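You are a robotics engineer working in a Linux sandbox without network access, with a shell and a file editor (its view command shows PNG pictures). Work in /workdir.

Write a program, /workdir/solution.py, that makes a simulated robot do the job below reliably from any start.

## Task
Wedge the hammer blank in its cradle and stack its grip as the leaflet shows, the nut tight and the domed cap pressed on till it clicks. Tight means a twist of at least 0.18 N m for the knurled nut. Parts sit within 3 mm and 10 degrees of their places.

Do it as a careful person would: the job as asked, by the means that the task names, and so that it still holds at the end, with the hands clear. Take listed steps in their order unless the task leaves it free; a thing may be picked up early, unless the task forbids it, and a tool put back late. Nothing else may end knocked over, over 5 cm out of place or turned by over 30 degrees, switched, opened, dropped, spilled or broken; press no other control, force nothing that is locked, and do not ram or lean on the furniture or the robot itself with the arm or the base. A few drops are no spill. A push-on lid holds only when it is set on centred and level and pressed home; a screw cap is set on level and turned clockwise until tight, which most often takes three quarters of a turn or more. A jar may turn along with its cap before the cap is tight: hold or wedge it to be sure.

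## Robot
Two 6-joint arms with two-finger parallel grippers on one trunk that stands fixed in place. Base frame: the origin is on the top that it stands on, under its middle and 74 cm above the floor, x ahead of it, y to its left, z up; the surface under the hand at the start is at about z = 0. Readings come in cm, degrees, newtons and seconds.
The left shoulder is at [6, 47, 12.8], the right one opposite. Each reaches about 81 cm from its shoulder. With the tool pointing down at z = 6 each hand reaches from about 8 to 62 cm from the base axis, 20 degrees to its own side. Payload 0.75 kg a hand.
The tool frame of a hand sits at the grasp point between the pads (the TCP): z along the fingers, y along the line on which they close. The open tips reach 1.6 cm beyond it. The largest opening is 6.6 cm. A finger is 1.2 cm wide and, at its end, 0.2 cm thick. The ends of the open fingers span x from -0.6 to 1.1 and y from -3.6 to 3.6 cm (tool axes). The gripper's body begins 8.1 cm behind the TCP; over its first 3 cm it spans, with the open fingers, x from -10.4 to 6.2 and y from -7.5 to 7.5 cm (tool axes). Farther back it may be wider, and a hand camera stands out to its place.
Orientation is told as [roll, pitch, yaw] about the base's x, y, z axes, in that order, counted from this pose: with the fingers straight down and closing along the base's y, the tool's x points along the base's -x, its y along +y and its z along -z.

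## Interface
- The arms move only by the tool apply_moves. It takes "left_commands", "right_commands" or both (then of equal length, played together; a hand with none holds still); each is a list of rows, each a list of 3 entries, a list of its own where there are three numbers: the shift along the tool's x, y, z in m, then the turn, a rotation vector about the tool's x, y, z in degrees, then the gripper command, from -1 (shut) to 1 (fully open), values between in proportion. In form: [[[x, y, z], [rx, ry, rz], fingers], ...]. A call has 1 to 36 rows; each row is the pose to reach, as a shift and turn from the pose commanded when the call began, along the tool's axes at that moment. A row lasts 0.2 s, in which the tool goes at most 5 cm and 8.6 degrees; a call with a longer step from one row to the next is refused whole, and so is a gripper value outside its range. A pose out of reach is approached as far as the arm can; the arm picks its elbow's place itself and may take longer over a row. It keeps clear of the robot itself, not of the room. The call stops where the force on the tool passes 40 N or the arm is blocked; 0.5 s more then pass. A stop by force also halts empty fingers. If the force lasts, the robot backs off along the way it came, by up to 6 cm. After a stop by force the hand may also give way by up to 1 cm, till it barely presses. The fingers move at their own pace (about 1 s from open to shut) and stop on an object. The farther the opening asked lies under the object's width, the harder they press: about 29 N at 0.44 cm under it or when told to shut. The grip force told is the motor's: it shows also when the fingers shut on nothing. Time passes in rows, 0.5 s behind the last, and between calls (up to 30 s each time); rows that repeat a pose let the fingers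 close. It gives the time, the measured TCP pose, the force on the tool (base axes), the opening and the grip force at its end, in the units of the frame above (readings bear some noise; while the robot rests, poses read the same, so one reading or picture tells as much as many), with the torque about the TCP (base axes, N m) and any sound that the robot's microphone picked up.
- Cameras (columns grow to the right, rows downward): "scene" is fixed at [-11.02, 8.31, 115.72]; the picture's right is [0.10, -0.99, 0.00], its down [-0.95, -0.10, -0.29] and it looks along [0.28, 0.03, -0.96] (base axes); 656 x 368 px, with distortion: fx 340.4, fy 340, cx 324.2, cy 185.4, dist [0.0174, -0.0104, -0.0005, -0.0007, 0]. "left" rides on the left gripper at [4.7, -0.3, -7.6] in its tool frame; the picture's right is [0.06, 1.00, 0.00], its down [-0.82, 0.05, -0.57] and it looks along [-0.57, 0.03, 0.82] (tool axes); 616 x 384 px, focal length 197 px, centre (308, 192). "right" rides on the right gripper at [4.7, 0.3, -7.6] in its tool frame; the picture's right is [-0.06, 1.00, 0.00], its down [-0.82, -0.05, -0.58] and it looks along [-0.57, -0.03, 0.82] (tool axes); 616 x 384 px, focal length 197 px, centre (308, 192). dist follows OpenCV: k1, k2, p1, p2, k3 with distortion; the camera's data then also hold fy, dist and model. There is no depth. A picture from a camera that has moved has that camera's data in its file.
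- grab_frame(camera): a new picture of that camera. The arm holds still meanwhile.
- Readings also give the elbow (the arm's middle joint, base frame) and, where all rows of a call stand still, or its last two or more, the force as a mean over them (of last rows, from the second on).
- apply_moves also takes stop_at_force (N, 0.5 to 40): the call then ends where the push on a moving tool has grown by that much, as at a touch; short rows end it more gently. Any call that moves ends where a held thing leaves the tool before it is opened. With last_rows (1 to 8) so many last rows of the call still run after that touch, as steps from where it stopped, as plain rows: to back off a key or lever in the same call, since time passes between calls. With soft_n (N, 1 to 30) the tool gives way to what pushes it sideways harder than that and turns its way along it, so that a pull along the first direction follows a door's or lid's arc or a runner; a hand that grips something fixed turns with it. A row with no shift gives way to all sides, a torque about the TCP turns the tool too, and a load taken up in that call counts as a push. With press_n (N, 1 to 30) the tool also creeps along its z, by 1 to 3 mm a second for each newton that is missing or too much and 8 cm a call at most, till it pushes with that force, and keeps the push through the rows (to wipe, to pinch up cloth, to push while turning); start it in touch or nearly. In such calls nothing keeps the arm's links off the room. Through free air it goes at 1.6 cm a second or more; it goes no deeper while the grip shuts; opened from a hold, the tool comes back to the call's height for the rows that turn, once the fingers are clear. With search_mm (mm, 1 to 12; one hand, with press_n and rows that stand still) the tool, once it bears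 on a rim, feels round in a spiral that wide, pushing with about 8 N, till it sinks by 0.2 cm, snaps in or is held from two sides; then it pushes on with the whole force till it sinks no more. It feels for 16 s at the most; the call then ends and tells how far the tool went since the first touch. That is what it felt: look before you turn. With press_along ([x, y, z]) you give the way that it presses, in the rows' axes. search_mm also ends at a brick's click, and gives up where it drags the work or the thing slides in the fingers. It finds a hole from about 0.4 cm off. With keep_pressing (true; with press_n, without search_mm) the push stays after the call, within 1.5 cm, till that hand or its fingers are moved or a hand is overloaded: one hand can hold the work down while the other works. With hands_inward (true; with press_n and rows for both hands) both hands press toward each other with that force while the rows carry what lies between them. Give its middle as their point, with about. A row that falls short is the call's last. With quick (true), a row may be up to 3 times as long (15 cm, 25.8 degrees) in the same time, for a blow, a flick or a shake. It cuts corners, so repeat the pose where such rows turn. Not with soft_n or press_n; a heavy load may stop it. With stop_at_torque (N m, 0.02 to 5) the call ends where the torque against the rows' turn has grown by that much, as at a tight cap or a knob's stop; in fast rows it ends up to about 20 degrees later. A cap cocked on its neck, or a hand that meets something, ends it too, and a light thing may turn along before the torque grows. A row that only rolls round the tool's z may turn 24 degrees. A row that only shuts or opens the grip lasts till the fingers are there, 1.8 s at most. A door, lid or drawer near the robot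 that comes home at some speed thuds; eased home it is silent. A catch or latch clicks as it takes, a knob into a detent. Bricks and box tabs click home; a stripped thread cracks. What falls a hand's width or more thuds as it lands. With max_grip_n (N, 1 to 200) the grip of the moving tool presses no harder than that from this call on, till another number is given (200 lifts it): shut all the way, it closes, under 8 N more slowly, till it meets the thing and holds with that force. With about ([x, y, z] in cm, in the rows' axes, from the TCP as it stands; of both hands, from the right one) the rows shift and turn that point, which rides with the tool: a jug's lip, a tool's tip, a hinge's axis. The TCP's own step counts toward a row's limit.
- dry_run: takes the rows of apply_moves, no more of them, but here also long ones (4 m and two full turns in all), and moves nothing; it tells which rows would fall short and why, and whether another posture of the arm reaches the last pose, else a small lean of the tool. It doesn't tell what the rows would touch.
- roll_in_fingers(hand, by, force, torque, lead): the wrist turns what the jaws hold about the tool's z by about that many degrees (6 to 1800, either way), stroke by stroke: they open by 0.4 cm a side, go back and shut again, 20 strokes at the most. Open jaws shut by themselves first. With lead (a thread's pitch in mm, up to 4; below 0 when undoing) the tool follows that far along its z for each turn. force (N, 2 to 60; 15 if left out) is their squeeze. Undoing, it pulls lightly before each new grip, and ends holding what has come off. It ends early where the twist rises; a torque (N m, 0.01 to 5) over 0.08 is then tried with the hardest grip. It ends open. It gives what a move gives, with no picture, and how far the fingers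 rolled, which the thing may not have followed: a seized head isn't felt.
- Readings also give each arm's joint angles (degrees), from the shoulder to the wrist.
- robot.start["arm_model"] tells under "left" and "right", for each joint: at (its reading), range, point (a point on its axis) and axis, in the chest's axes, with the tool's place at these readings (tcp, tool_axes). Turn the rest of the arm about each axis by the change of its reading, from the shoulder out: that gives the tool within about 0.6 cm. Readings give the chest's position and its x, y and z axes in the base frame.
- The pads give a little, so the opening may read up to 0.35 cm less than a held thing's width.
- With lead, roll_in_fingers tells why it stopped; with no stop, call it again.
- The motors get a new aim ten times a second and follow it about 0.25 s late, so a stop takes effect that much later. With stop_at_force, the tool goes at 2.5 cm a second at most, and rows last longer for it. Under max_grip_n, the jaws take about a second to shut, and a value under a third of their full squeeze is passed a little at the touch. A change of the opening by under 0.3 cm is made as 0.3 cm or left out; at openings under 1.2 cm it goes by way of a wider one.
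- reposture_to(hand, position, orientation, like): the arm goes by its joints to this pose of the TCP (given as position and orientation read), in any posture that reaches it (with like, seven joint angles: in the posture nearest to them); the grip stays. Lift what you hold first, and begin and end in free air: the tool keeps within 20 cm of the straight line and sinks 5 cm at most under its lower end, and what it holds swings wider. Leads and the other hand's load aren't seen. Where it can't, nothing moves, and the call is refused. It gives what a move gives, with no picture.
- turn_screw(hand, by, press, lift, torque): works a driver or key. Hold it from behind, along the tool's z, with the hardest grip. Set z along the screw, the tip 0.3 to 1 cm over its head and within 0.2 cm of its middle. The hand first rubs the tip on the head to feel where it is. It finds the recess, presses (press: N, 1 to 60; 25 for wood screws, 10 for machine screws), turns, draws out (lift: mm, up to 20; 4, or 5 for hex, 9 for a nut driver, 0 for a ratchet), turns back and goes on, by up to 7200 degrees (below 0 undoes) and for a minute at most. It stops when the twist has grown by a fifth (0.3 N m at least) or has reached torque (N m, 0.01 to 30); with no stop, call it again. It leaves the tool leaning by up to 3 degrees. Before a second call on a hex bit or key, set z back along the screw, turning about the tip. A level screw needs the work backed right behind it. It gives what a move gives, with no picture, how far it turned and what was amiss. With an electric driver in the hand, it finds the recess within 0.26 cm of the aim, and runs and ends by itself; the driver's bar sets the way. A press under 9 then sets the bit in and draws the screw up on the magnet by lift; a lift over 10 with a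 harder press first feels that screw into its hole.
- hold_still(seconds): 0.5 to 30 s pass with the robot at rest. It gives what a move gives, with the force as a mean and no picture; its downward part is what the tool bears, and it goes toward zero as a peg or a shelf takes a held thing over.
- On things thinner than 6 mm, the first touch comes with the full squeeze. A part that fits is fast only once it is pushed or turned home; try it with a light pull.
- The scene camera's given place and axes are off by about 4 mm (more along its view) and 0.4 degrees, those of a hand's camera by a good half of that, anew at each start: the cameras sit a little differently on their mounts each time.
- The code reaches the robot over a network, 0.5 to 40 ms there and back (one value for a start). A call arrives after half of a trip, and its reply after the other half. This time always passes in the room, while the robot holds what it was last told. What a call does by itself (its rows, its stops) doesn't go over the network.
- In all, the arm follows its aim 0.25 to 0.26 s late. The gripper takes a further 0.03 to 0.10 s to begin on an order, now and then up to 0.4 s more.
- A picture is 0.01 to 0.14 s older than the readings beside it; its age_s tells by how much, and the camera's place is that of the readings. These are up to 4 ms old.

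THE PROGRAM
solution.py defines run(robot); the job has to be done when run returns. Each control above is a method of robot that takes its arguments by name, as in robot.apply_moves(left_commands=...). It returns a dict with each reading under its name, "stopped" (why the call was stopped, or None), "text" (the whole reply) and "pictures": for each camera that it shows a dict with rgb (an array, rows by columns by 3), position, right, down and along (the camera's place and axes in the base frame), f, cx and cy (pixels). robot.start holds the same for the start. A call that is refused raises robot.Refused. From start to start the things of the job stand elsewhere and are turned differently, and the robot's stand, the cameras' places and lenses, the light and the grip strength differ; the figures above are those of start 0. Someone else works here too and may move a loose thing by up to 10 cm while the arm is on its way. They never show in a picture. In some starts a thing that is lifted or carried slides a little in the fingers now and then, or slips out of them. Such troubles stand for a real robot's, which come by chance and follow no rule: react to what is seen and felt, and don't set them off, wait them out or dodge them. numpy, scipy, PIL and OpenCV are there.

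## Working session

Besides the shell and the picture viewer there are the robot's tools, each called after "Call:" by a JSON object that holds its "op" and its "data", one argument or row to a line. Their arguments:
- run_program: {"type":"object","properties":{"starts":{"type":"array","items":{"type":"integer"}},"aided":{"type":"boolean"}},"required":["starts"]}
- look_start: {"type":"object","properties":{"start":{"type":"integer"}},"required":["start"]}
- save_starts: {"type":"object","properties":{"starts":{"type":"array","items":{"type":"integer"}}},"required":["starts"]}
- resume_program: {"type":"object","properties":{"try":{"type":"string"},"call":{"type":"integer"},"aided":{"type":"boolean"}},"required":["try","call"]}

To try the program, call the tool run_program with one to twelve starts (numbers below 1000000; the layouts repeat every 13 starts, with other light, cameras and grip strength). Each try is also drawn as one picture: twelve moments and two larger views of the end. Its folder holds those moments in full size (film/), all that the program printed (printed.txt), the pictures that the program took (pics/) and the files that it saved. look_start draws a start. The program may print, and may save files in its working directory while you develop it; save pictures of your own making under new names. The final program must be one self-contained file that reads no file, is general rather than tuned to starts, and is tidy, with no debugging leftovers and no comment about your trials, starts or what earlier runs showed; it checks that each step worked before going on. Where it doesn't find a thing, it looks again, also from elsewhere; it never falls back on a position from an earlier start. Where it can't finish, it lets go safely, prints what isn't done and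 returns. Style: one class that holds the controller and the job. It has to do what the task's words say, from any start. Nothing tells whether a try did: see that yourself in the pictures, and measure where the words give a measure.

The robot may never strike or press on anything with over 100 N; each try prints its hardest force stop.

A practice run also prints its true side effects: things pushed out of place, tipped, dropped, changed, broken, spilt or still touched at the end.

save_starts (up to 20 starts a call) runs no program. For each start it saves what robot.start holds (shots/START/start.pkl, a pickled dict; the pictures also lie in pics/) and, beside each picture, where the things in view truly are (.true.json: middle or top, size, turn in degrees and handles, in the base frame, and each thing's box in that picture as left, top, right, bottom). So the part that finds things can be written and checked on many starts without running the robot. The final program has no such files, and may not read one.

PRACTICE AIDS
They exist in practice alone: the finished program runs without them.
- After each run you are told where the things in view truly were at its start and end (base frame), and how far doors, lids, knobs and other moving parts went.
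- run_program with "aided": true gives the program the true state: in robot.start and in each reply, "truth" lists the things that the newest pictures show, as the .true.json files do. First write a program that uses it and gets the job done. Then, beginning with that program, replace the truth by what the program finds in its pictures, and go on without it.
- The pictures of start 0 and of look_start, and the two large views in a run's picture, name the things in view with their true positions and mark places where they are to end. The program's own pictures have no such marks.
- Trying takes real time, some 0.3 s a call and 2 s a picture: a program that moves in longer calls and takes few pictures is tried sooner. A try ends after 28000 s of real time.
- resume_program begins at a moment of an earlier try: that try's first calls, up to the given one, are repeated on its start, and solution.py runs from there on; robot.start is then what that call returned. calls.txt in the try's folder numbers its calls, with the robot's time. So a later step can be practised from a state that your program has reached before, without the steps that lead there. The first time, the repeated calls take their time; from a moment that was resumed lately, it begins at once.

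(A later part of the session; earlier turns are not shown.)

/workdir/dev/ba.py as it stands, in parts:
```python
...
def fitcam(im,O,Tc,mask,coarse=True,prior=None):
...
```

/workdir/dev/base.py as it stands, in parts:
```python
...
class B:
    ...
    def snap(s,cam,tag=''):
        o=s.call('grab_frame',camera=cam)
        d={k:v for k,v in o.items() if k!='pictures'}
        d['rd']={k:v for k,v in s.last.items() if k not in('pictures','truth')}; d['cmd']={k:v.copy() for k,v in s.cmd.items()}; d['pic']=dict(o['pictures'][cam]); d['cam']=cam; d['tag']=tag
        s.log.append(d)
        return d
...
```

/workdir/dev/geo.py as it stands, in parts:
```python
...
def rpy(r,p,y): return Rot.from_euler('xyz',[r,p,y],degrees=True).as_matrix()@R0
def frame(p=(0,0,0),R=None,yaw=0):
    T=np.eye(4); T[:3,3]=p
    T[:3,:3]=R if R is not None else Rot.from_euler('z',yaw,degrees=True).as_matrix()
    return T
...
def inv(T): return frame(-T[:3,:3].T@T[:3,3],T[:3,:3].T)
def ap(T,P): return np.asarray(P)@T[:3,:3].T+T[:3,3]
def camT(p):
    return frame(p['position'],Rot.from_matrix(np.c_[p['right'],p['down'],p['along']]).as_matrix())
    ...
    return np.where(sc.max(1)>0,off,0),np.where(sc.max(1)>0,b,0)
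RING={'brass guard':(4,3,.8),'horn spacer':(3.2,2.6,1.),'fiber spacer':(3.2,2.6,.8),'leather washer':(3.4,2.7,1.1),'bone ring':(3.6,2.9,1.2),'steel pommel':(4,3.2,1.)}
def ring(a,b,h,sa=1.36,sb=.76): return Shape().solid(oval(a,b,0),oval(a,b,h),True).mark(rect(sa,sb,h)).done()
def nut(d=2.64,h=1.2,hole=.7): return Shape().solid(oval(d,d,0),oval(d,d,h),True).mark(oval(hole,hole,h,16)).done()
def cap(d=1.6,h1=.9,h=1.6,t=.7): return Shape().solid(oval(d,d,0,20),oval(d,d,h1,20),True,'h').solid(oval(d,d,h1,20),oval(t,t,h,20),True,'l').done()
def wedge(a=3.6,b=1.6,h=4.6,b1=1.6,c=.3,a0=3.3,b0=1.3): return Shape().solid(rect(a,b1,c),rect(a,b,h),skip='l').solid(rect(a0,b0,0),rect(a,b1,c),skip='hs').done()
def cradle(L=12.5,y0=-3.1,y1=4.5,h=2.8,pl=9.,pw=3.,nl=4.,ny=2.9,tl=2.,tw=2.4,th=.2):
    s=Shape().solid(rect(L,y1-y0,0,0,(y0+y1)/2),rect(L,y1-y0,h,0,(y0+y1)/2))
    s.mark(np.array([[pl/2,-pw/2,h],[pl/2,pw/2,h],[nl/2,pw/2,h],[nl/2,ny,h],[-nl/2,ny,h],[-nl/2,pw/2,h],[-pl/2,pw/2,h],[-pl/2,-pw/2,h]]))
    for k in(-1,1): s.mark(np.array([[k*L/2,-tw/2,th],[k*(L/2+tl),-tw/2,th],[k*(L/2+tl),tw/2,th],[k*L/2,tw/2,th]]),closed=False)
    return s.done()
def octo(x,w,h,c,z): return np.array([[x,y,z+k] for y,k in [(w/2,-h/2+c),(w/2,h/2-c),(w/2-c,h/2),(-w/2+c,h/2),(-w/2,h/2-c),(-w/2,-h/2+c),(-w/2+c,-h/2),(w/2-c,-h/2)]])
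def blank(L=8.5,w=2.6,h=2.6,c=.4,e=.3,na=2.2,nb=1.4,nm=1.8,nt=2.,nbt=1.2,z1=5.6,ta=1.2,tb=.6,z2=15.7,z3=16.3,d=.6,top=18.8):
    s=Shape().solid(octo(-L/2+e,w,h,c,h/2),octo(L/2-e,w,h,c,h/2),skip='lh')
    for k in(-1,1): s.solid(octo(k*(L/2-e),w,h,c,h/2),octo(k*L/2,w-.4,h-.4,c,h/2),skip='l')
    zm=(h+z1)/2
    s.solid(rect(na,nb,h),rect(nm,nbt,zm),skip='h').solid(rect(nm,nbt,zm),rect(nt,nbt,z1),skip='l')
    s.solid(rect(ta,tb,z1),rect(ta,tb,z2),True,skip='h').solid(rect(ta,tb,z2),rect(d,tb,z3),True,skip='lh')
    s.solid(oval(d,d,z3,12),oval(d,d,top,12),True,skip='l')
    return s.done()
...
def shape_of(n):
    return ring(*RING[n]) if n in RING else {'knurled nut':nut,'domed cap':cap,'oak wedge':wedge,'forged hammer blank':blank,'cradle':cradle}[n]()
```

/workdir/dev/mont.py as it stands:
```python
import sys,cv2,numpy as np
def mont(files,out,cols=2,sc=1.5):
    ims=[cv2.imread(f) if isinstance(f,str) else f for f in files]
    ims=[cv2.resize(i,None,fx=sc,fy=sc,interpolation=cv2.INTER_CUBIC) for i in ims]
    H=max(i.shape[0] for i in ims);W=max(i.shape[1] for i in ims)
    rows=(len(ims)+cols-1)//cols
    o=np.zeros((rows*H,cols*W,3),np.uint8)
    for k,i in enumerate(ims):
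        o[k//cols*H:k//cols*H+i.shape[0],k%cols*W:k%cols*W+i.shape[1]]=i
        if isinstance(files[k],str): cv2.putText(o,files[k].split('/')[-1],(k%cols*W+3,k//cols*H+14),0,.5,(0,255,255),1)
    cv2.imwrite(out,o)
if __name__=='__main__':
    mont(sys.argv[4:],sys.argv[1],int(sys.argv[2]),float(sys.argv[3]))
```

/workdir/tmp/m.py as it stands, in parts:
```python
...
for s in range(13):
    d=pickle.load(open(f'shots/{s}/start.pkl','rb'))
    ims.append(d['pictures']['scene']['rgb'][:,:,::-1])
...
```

```bash
cd /workdir; head -82 runs/004_start0/printed.txt | cut -c1-170 | sed 's/left cmd//; s/6.59 None//' | awk 'NR<30 || NR%2==0'; python3 - <<'E'
import cv2,sys,pickle,numpy as np
sys.path.insert(0,'dev')
from mont import mont
L=pickle.load(open('runs/004_start0/log.pkl','rb'))
def g(im): return (255*np.clip(im/140.,0,1)**.7).astype(np.uint8)
I=[g(d['pic']['rgb'][::-1,::-1,::-1][:,170:450]) for d in L if d['tag']=='g']
mont(I,'tmp/a.png',5,1.4)
E
```

```text
['time: 1.0', 'left_position: [28.23, 38.08, 25.66]', 'left_orientation: [-0.2, 0.8, -29.4]', 'left_wrist_force: [4.7, -2.5, 3.4]'] None [28.23, 38.08, 25.66] [-0.2, 0.8,
 [18 22 26] -> [18.04, 22.31, 25.35] [-0.6, 1.2, -89.2] [-3.0, 4.6, -4.9] [64.0, -15.0, 0.0, 101.1, 0.0, 95.2, -25.3]  t 3.4
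 [18.  8. 21.] -> [18.16, 8.48, 20.29] [-0.4, 1.3, -90.1] [-0.9, 7.5, -3.0] [72.5, 9.6, 0.0, 82.5, 0.0, 89.3, -17.7]  t 4.9
 [18.2  8.  21. ] -> [18.22, 8.36, 20.3] [-0.4, 1.2, -90.1] [-2.2, 7.0, -3.4] [72.5, 9.9, 0.0, 82.2, 0.0, 89.3, -17.7]  t 5.7
 [18.4  8.  21. ] -> [18.24, 8.34, 20.29] [-0.4, 1.2, -90.1] [-2.9, 5.9, -1.9] [72.4, 9.9, 0.0, 82.1, 0.0, 89.2, -17.7]  t 6.5
 [18.6  8.  21. ] -> [18.39, 8.32, 20.27] [-0.4, 1.2, -90.0] [-3.5, 7.7, -3.5] [72.2, 10.0, 0.0, 82.0, 0.0, 89.3, -17.8]  t 7.3
 [18.8  8.  21. ] -> [18.56, 8.24, 20.28] [-0.4, 1.2, -90.0] [-2.8, 7.5, -3.3] [72.1, 10.3, 0.0, 81.7, 0.0, 89.4, -18.0]  t 8.1
 [19.  8. 21.] -> [18.73, 8.25, 20.27] [-0.4, 1.2, -90.0] [-2.8, 7.6, -3.0] [71.8, 10.4, 0.0, 81.6, 0.0, 89.4, -18.2]  t 8.9
 [19.2  8.  21. ] -> [18.98, 8.28, 20.27] [-0.4, 1.2, -90.0] [-2.4, 6.8, -2.8] [71.4, 10.5, 0.0, 81.4, 0.0, 89.4, -18.6]  t 9.7
 [19.  8. 21.] -> [18.99, 8.27, 20.28] [-0.4, 1.2, -90.0] [-1.8, 5.2, -3.1] [71.4, 10.5, 0.0, 81.4, 0.0, 89.4, -18.6]  t 10.5
 [18.8  8.  21. ] -> [18.98, 8.2, 20.28] [-0.4, 1.1, -90.0] [0.1, 3.1, -0.3] [71.5, 10.5, 0.0, 81.3, 0.0, 89.3, -18.6]  t 11.3
 [18.6  8.  21. ] -> [18.71, 8.13, 20.28] [-0.4, 1.1, -90.1] [-0.2, 4.0, -2.2] [71.9, 10.5, 0.0, 81.3, 0.0, 89.4, -18.2]  t 12.1
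 [18.4  8.  21. ] -> [18.59, 8.09, 20.28] [-0.4, 1.1, -90.0] [0.5, 1.2, -1.0] [72.1, 10.5, 0.0, 81.3, 0.0, 89.4, -18.0]  t 12.8
 [18.2  8.  21. ] -> [18.38, 8.02, 20.29] [-0.4, 1.1, -90.0] [1.3, -3.2, 2.2] [72.4, 10.5, 0.0, 81.3, 0.0, 89.4, -17.7]  t 13.7
 [18.  8. 21.] -> [18.26, 7.99, 20.2] [-0.4, 1.2, -90.0] [1.5, -5.8, 2.6] [72.5, 10.5, 0.0, 81.4, 0.0, 89.3, -17.5]  t 14.4
 [17.8  8.  21. ] -> [18.07, 8.0, 20.1] [-0.4, 1.2, -90.1] [2.3, -6.1, 1.8] [72.8, 10.5, 0.0, 81.7, 0.0, 89.2, -17.3]  t 15.2
 [17.6  8.  21. ] -> [17.88, 7.93, 20.05] [-0.4, 1.3, -90.1] [3.5, -6.5, 2.4] [73.1, 10.5, 0.0, 81.8, 0.0, 89.1, -17.0]  t 16.0
 [17.4  8.  21. ] -> [17.59, 7.92, 19.87] [-0.5, 1.5, -90.1] [3.7, -8.5, 1.9] [73.5, 10.5, 0.0, 82.1, 0.0, 89.0, -16.6]  t 16.8
 [17.2  8.  21. ] -> [17.5, 7.92, 19.9] [-0.4, 1.5, -90.0] [3.2, -8.2, 1.8] [73.6, 10.4, 0.0, 82.2, 0.0, 89.0, -16.5]  t 17.6
 [17.  8. 21.] -> [17.29, 7.95, 19.87] [-0.5, 1.6, -90.1] [3.2, -8.4, 2.6] [73.9, 10.4, 0.0, 82.3, 0.0, 89.0, -16.2]  t 18.4
 [16.8  8.  21. ] -> [17.08, 7.9, 19.87] [-0.5, 1.6, -90.0] [4.0, -7.3, 1.2] [74.2, 10.4, 0.0, 82.3, 0.0, 89.0, -15.9]  t 19.2
 [17.2  8.  21. ] -> [17.05, 7.94, 19.91] [-0.5, 1.5, -90.0] [1.6, -8.3, 2.3] [74.2, 10.2, 0.0, 82.4, 0.0, 89.0, -15.9]  t 20.0
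 [17.6  8.  21. ] -> [17.33, 8.05, 19.91] [-0.5, 1.7, -89.9] [-2.1, 0.0, -2.4] [73.8, 10.2, 0.0, 82.4, 0.0, 89.1, -16.2]  t 20.8
 [18.  8. 21.] -> [17.72, 8.17, 20.0] [-0.5, 1.6, -90.0] [-2.8, 4.5, -2.0] [73.2, 10.2, 0.0, 82.3, 0.0, 89.2, -16.8]  t 21.6
 [18.4  8.  21. ] -> [18.12, 8.24, 20.08] [-0.5, 1.4, -90.0] [-2.0, 6.1, -3.6] [72.6, 10.2, 0.0, 82.1, 0.0, 89.2, -17.4]  t 22.4
 [18.8  8.  21. ] -> [18.46, 8.29, 20.12] [-0.4, 1.3, -89.9] [-3.4, 7.8, -2.7] [72.1, 10.2, 0.0, 82.0, 0.0, 89.2, -17.8]  t 23.2
 [18.4  8.  21. ] -> [18.47, 8.26, 20.13] [-0.4, 1.2, -89.9] [-1.3, 2.6, -0.5] [72.1, 10.2, 0.0, 82.0, 0.0, 89.2, -17.8]  t 24.0
 [18.  8. 21.] -> [18.13, 8.15, 20.16] [-0.4, 1.2, -90.1] [1.1, -0.9, -0.1] [72.6, 10.2, 0.0, 81.9, 0.0, 89.2, -17.5]  t 24.8
 [18.   8.2 21. ] -> [18.15, 8.22, 20.05] [-0.5, 1.4, -90.1] [2.7, -7.2, 2.9] [72.6, 10.2, 0.0, 82.1, 0.0, 89.1, -17.5]  t 25.6
 [18.   8.4 21. ] -> [18.08, 8.31, 19.91] [-0.5, 1.6, -90.1] [3.0, -8.8, 1.3] [72.6, 10.2, 0.0, 82.6, 0.0, 89.0, -17.5]  t 26.3
 [18.   8.8 21. ] -> [17.98, 8.66, 19.92] [-0.5, 1.5, -90.1] [1.9, -8.5, 2.3] [72.6, 9.4, 0.0, 83.6, 0.0, 88.7, -17.5]  t 27.9
 [18.   9.2 21. ] -> [17.89, 8.95, 19.92] [-0.5, 1.5, -90.1] [1.7, -8.8, 2.9] [72.6, 8.8, 0.0, 84.4, 0.0, 88.4, -17.5]  t 29.5
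 [18.   8.8 21. ] -> [17.89, 8.98, 19.93] [-0.5, 1.5, -90.0] [-0.6, 2.4, -2.7] [72.6, 8.8, 0.0, 84.4, 0.0, 88.5, -17.5]  t 31.1
 [18.   8.4 21. ] -> [17.96, 8.72, 20.17] [-0.4, 1.1, -90.0] [-1.5, 7.5, -3.9] [72.6, 9.0, 0.0, 83.6, 0.0, 88.7, -17.5]  t 32.7
 [18.  8. 21.] -> [18.07, 8.36, 20.24] [-0.4, 1.2, -90.0] [-0.6, 8.4, -3.4] [72.6, 9.8, 0.0, 82.5, 0.0, 89.0, -17.4]  t 34.2
 [18.   7.6 21. ] -> [18.08, 8.0, 20.21] [-0.4, 1.2, -90.0] [-1.7, 7.3, -2.8] [72.8, 10.5, 0.0, 81.5, 0.0, 89.3, -17.3]  t 35.8
 [18.   7.2 21. ] -> [18.12, 7.52, 20.25] [-0.4, 1.1, -90.0] [-1.5, 8.3, -2.9] [72.9, 11.3, 0.0, 80.2, 0.0, 89.7, -17.2]  t 37.4
 [18.   6.8 21. ] -> [18.06, 7.16, 20.11] [-0.4, 1.2, -90.0] [-1.3, 8.2, -2.4] [73.1, 12.0, 0.0, 79.6, 0.0, 89.7, -16.9]  t 39.0
 [18.   7.6 21. ] -> [17.98, 7.43, 19.82] [-0.5, 1.6, -90.1] [1.8, -9.6, 2.4] [73.1, 11.8, 0.0, 80.5, 0.0, 89.5, -16.9]  t 40.6
 [18.   8.4 21. ] -> [17.9, 8.11, 19.91] [-0.5, 1.6, -90.0] [1.5, -9.0, 1.8] [73.0, 10.4, 0.0, 82.2, 0.0, 89.1, -17.1]  t 42.3
 [18.   8.4 21. ] -> [17.9, 8.56, 19.94] [-0.5, 1.5, -90.0] [-1.0, 2.3, -2.4] [72.8, 9.5, 0.0, 83.3, 0.0, 88.8, -17.2]  t 43.9
 [18.   8.  21.2] -> [17.97, 8.33, 20.33] [-0.4, 1.3, -90.0] [-1.7, 7.3, -3.9] [72.8, 9.8, 0.0, 82.3, 0.0, 89.3, -17.2]  t 45.5
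 [18.   8.  21.6] -> [17.97, 8.34, 20.7] [-0.4, 1.3, -90.0] [-1.4, 6.5, -4.6] [72.8, 9.8, 0.0, 81.6, 0.0, 90.1, -17.2]  t 47.0
 [18.  8. 22.] -> [17.97, 8.33, 21.08] [-0.4, 1.3, -90.0] [-2.3, 5.7, -3.6] [72.8, 9.8, 0.0, 80.8, 0.0, 90.8, -17.2]  t 48.6
 [18.  8. 22.] -> [17.98, 8.31, 21.29] [-0.4, 1.3, -90.0] [-1.0, 4.2, -2.3] [72.8, 9.8, 0.0, 80.4, 0.0, 91.2, -17.2]  t 50.2
 [18.   8.  21.6] -> [18.02, 8.07, 21.28] [-0.2, 0.6, -90.0] [0.4, -0.1, 1.9] [72.8, 9.8, 0.0, 80.4, 0.0, 90.4, -17.2]  t 51.8
 [18.   8.  21.2] -> [18.03, 8.07, 20.79] [-0.2, 0.6, -90.0] [1.1, -2.7, 3.6] [72.8, 9.8, 0.0, 81.3, 0.0, 89.6, -17.2]  t 53.4
 [18.   8.  20.8] -> [18.02, 8.08, 20.37] [-0.2, 0.6, -90.0] [-0.1, -1.8, 2.8] [72.8, 9.8, 0.0, 82.1, 0.0, 88.8, -17.2]  t 55.0
 [18.   8.  20.4] -> [18.03, 8.03, 20.07] [-0.2, 0.5, -90.0] [0.0, -1.5, 2.9] [72.8, 9.9, 0.0, 82.6, 0.0, 88.1, -17.2]  t 56.6
 [18.  8. 20.] -> [18.03, 8.09, 19.59] [-0.2, 0.6, -90.0] [0.0, -2.4, 2.5] [72.8, 9.9, 0.0, 83.5, 0.0, 87.3, -17.2]  t 58.1
 [18.   8.  20.2] -> [17.98, 8.24, 19.43] [-0.3, 1.0, -90.0] [-1.2, 5.3, -0.6] [72.8, 9.9, 0.0, 83.8, 0.0, 87.4, -17.2]  t 59.8
 [18.  8. 21.] -> [17.95, 8.35, 19.96] [-0.5, 1.4, -90.0] [-1.3, 5.2, -4.0] [72.8, 9.9, 0.0, 82.8, 0.0, 88.8, -17.2]  t 61.4
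 [18.   8.  21.8] -> [17.96, 8.31, 20.71] [-0.5, 1.4, -90.0] [-2.1, 6.1, -2.4] [72.8, 9.9, 0.0, 81.3, 0.0, 90.3, -17.2]  t 63.0
 [18.  8. 21.] -> [18.03, 8.05, 20.55] [-0.2, 0.6, -90.0] [0.6, -0.7, 3.6] [72.8, 9.9, 0.0, 81.7, 0.0, 89.1, -17.2]  t 64.6
['time: 73.4', 'left_position: [19.91, 15.96, 21.49]', 'left_orientation: [-1.0, -53.9, -89.3]', 'left_wrist_force: [3.5, -4.9, 2.5]'] None [36.08, -44.17, 17.35] [-0.2, 
right cmd [ 22 -20  10] -> [21.61, -20.47, 9.53] [0.0, 1.1, 59.8] [-2.2, -6.1, -0.9] [59.6, -2.9, 0.0, 119.8, 0.0, 64.3, -0.2]  t 76.9
```

View /workdir/tmp/a.png

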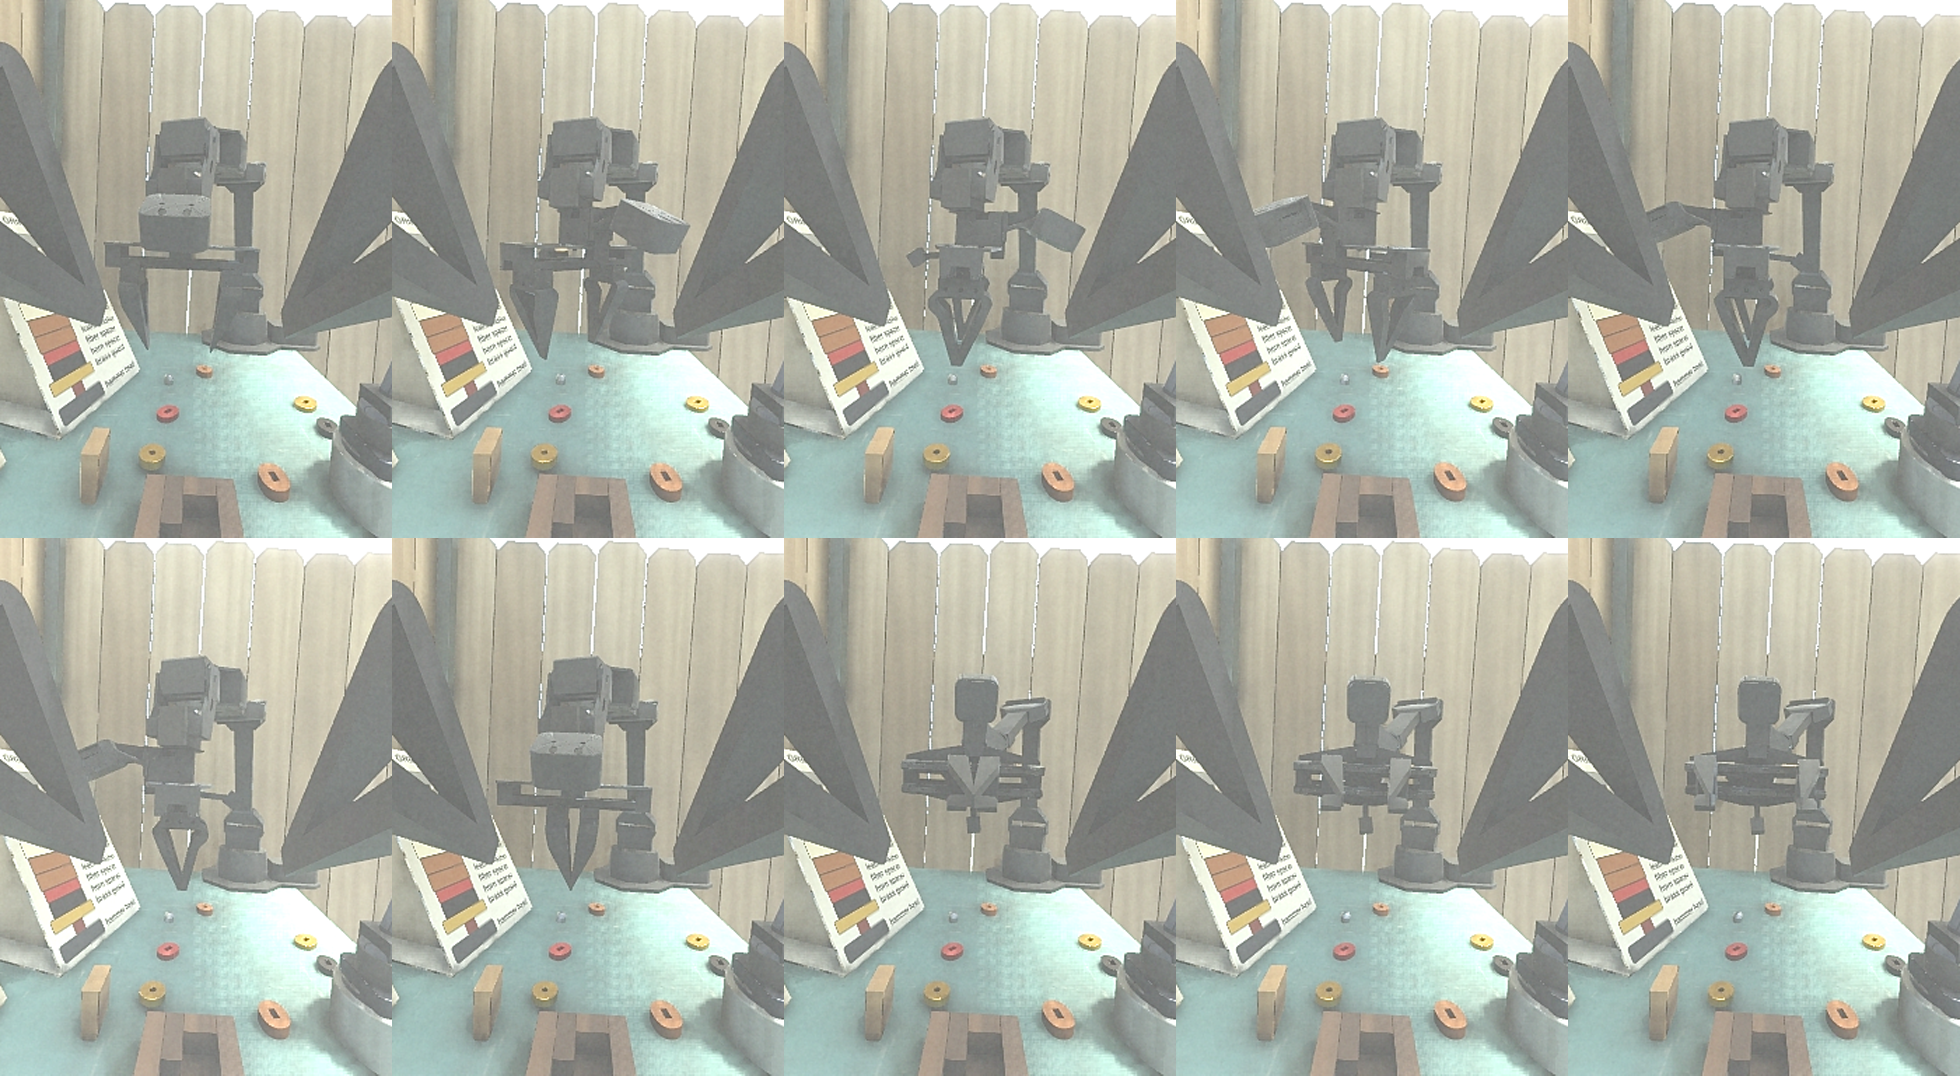

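```bash
cd /workdir; python3 - <<'E'
import re
s=open('dev/geo.py').read()
s=s.replace("def ring(a,b,h,sa=1.36,sb=.76)","def ring(a,b,h,sa=1.2,sb=.7)")
s=s.replace("def nut(d=2.64,h=1.2,hole=.7)","def nut(d=2.62,h=1.17,hole=.72)")
s=s.replace("h1=.9,h=1.6,t=.7","h1=1.,h=1.6,t=.68")
s=s.replace("b1=1.6,c=.3,a0=3.3,b0=1.3","b1=1.4,c=.3,a0=3.36,b0=1.14")
s=s.replace("L=12.5,y0=-3.1,y1=4.5,h=2.8,pl=9.,pw=3.,nl=4.,ny=2.9,tl=2.,tw=2.4,th=.2","L=12.35,y0=-2.97,y1=4.58,h=2.77,pl=8.66,pw=2.75,nl=3.77,ny=2.95,tl=2.25,tw=2.44,th=.1")
s=s.replace("c=.4,e=.3,na=2.2,nb=1.4,nm=1.8,nt=2.,nbt=1.2,z1=5.6,ta=1.2,tb=.6,z2=15.7,z3=16.3,d=.6,top=18.8","c=.4,e=.25,na=2.15,nb=1.38,nm=1.68,nt=2.,nbt=1.25,z1=5.5,ta=1.09,tb=.58,z2=15.8,z3=16.3,d=.59,top=18.7")
s=s.replace("'leather washer':(3.4,2.7,1.1),'bone ring':(3.6,2.9,1.2)","'leather washer':(3.45,2.73,1.1),'bone ring':(3.6,2.95,1.2)")
open('dev/geo.py','w').write(s)
E
cat > tmp/t4.py <<'E'
import sys;sys.path.insert(0,'dev')
from ba import *
_,things,_=pickle.load(open('tmp/fit0.pkl','rb')); M=pickle.load(open('tmp/mask.pkl','rb'))
L=[d for d in pickle.load(open('runs/004_start0/log.pkl','rb')) if d['tag']=='s']
O=[(shape_of(t['name']),frame(t['centre'][:2]+[0],yaw=t['yaw'])) for t in things]+[(cradle(),frame([18,8,0],yaw=-90))]
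E=None
np.set_printoptions(precision=2,suppress=True,linewidth=200,floatmode='fixed')
for i,d in enumerate(L):
    T0=camT(d['pic']); Tt=frame(d['rd']['left_position'],rpy(*d['rd']['left_orientation']))
    Tc,n,q=fitcam(d['pic']['rgb'],O,T0 if E is None else T0@E,M['left'],E is None); Tc,n,q=fitcam(d['pic']['rgb'],O,Tc,M['left'],False); E=inv(T0)@Tc
    Tt2=Tc@inv(T0)@Tt
    if i<26 or i%3==0 or i>73: print(i,round(q,2),d['cmd']['left'][:3,3],Tt[:3,3],Tt2[:3,3]-Tt[:3,3],np.degrees(Rot.from_matrix(Tt2[:3,:3]@Tt[:3,:3].T).as_rotvec()),d['rd']['left_wrist_force'],d['rd']['time'])
E
python3 tmp/t4.py
cat > tmp/t5.py <<'E'
import sys,json;sys.path.insert(0,'dev')
from ba import *
out=[]
for s in range(13):
    p=pickle.load(open(f'shots/{s}/start.pkl','rb'))['pictures']['scene']
    X,Y=np.meshgrid(np.arange(62,-14,-.25),np.arange(66,-70,-.25),indexing='ij')
    P=ap(inv(camT(p)),np.c_[X.ravel(),Y.ravel(),0*X.ravel()])
    uv=cv2.projectPoints(P,np.zeros(3),np.zeros(3),np.array([[p['f'],0,p['cx']-.5],[0,p['fy'],p['cy']-.5],[0,0,1]]),p['dist'])[0].reshape(X.shape+(2,)).astype(np.float32)
    im=cv2.remap(p['rgb'][:,:,::-1],uv[...,0],uv[...,1],cv2.INTER_CUBIC)
    for x in range(-10,61,10):
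        for y in range(-60,61,10): cv2.circle(im,(int((66-y)*4),int((62-x)*4)),1 if y and x else 2,(0,255,255),-1)
    cv2.putText(im,str(s),(5,20),0,.7,(0,0,255),2);out.append(im)
mont(out,'tmp/a.png',3,1.15)
E
python3 tmp/t5.py
```

```text
0 0.92 [18.00  8.00 21.00] [18.16  8.48 20.29] [0.48 0.19 0.04] [ 2.10 -1.66  0.10] [-0.9, 7.5, -3.0] 4.9
1 0.87 [18.20  8.00 21.00] [18.22  8.36 20.30] [0.46 0.13 0.04] [ 2.05 -1.66  0.11] [-2.2, 7.0, -3.4] 5.7
2 0.88 [18.40  8.00 21.00] [18.24  8.34 20.29] [0.42 0.12 0.05] [ 2.05 -1.74  0.09] [-2.9, 5.9, -1.9] 6.5
3 0.93 [18.60  8.00 21.00] [18.39  8.32 20.27] [0.47 0.16 0.03] [ 2.05 -1.64  0.07] [-3.5, 7.7, -3.5] 7.3
4 0.91 [18.80  8.00 21.00] [18.56  8.24 20.28] [0.49 0.15 0.02] [ 2.08 -1.59  0.11] [-2.8, 7.5, -3.3] 8.1
5 0.91 [19.00  8.00 21.00] [18.73  8.25 20.27] [0.46 0.17 0.04] [ 2.03 -1.62  0.07] [-2.8, 7.6, -3.0] 8.9
6 0.92 [19.20  8.00 21.00] [18.98  8.28 20.27] [ 0.45  0.16 -0.00] [ 2.02 -1.62  0.05] [-2.4, 6.8, -2.8] 9.7
7 0.91 [19.00  8.00 21.00] [18.99  8.27 20.28] [0.48 0.17 0.00] [ 2.02 -1.56  0.07] [-1.8, 5.2, -3.1] 10.5
8 0.92 [18.80  8.00 21.00] [18.98  8.20 20.28] [ 0.48  0.17 -0.00] [ 2.01 -1.58  0.06] [0.1, 3.1, -0.3] 11.3
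9 0.94 [18.60  8.00 21.00] [18.71  8.13 20.28] [0.52 0.17 0.00] [ 2.03 -1.55  0.05] [-0.2, 4.0, -2.2] 12.1
10 0.93 [18.40  8.00 21.00] [18.59  8.09 20.28] [0.51 0.16 0.02] [ 2.01 -1.59  0.06] [0.5, 1.2, -1.0] 12.8
11 0.94 [18.20  8.00 21.00] [18.38  8.02 20.29] [0.51 0.17 0.02] [ 2.02 -1.54  0.08] [1.3, -3.2, 2.2] 13.7
12 0.89 [18.00  8.00 21.00] [18.26  7.99 20.20] [0.47 0.15 0.03] [ 2.04 -1.65  0.08] [1.5, -5.8, 2.6] 14.4
13 0.93 [17.80  8.00 21.00] [18.07  8.00 20.10] [0.47 0.13 0.03] [ 2.07 -1.70  0.07] [2.3, -6.1, 1.8] 15.2
14 0.92 [17.60  8.00 21.00] [17.88  7.93 20.05] [0.49 0.14 0.05] [ 2.02 -1.59  0.07] [3.5, -6.5, 2.4] 16.0
15 0.92 [17.40  8.00 21.00] [17.59  7.92 19.87] [0.44 0.15 0.02] [ 2.02 -1.75  0.06] [3.7, -8.5, 1.9] 16.8
16 0.92 [17.20  8.00 21.00] [17.50  7.92 19.90] [0.50 0.15 0.03] [ 1.99 -1.62  0.05] [3.2, -8.2, 1.8] 17.6
17 0.93 [17.00  8.00 21.00] [17.29  7.95 19.87] [0.47 0.14 0.05] [ 2.03 -1.72  0.04] [3.2, -8.4, 2.6] 18.4
18 0.93 [16.80  8.00 21.00] [17.08  7.90 19.87] [0.49 0.16 0.02] [ 2.02 -1.67  0.05] [4.0, -7.3, 1.2] 19.2
19 0.91 [17.20  8.00 21.00] [17.05  7.94 19.91] [0.51 0.17 0.02] [ 1.96 -1.67  0.01] [1.6, -8.3, 2.3] 20.0
20 0.92 [17.60  8.00 21.00] [17.33  8.05 19.91] [0.50 0.14 0.03] [ 1.98 -1.63  0.06] [-2.1, 0.0, -2.4] 20.8
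21 0.9 [18.00  8.00 21.00] [17.72  8.17 20.00] [0.48 0.15 0.05] [ 2.04 -1.70  0.05] [-2.8, 4.5, -2.0] 21.6
22 0.91 [18.40  8.00 21.00] [18.12  8.24 20.08] [0.46 0.16 0.02] [ 2.06 -1.68  0.07] [-2.0, 6.1, -3.6] 22.4
23 0.91 [18.80  8.00 21.00] [18.46  8.29 20.12] [0.51 0.15 0.04] [ 2.01 -1.55  0.05] [-3.4, 7.8, -2.7] 23.2
24 0.91 [18.40  8.00 21.00] [18.47  8.26 20.13] [0.50 0.15 0.03] [ 2.01 -1.59  0.07] [-1.3, 2.6, -0.5] 24.0
25 0.91 [18.00  8.00 21.00] [18.13  8.15 20.16] [0.50 0.13 0.02] [ 2.06 -1.65  0.07] [1.1, -0.9, -0.1] 24.8
27 0.93 [18.00  8.40 21.00] [18.08  8.31 19.91] [0.52 0.15 0.05] [ 2.05 -1.56  0.04] [3.0, -8.8, 1.3] 26.3
30 0.89 [18.00  9.00 21.00] [17.96  8.73 19.89] [0.51 0.13 0.05] [ 2.05 -1.66  0.07] [2.3, -9.1, 3.2] 28.7
33 0.9 [18.00  8.80 21.00] [17.89  8.98 19.93] [0.49 0.15 0.06] [ 2.05 -1.61  0.06] [-0.6, 2.4, -2.7] 31.1
36 0.93 [18.00  8.20 21.00] [18.02  8.56 20.23] [0.48 0.14 0.05] [ 2.04 -1.64  0.08] [-0.5, 7.2, -2.8] 33.5
39 0.93 [18.00  7.60 21.00] [18.08  8.00 20.21] [0.51 0.17 0.01] [ 2.02 -1.57  0.08] [-1.7, 7.3, -2.8] 35.8
42 0.94 [18.00  7.00 21.00] [18.09  7.40 20.11] [0.56 0.14 0.02] [ 2.01 -1.44  0.06] [-1.8, 7.7, -3.3] 38.2
45 0.92 [18.00  7.60 21.00] [17.98  7.43 19.82] [0.47 0.15 0.00] [ 2.00 -1.65  0.07] [1.8, -9.6, 2.4] 40.6
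48 0.92 [18.00  8.80 21.00] [17.89  8.55 19.94] [0.47 0.17 0.07] [ 2.05 -1.67  0.06] [1.9, -9.6, 3.0] 43.1
51 0.89 [18.00  8.00 21.20] [17.97  8.33 20.33] [0.50 0.16 0.03] [ 2.03 -1.57  0.08] [-1.7, 7.3, -3.9] 45.5
54 0.93 [18.00  8.00 21.80] [17.95  8.35 20.87] [0.46 0.13 0.04] [ 2.06 -1.65  0.15] [-2.1, 6.8, -3.2] 47.8
57 0.92 [18.00  8.00 22.00] [17.98  8.31 21.29] [0.47 0.16 0.03] [ 2.05 -1.68  0.20] [-1.0, 4.2, -2.3] 50.2
60 0.95 [18.00  8.00 21.40] [18.02  8.05 21.04] [0.53 0.14 0.03] [ 2.03 -1.48  0.11] [0.7, -2.2, 3.0] 52.6
63 0.93 [18.00  8.00 20.80] [18.02  8.08 20.37] [0.48 0.16 0.03] [ 2.02 -1.64  0.08] [-0.1, -1.8, 2.8] 55.0
66 0.93 [18.00  8.00 20.20] [18.04  8.05 19.83] [0.53 0.14 0.05] [ 2.07 -1.50  0.03] [1.4, -1.3, 3.8] 57.4
69 0.94 [18.00  8.00 20.20] [17.98  8.24 19.43] [0.47 0.17 0.01] [ 1.97 -1.66 -0.01] [-1.2, 5.3, -0.6] 59.8
72 0.91 [18.00  8.00 21.40] [17.95  8.32 20.40] [0.47 0.15 0.03] [ 2.01 -1.66  0.10] [-3.2, 5.3, -3.0] 62.2
74 0.93 [18.00  8.00 21.40] [18.00  8.13 20.77] [0.47 0.15 0.05] [ 2.02 -1.66  0.09] [-0.1, 0.6, 1.2] 63.8
75 0.93 [18.00  8.00 21.00] [18.03  8.05 20.55] [0.52 0.17 0.04] [ 2.01 -1.54  0.11] [0.6, -0.7, 3.6] 64.6
76 0.92 [18.00  8.00 21.00] [18.03  8.10 20.42] [0.47 0.17 0.03] [ 2.00 -1.64  0.07] [0.8, -1.0, 0.6] 70.2
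```

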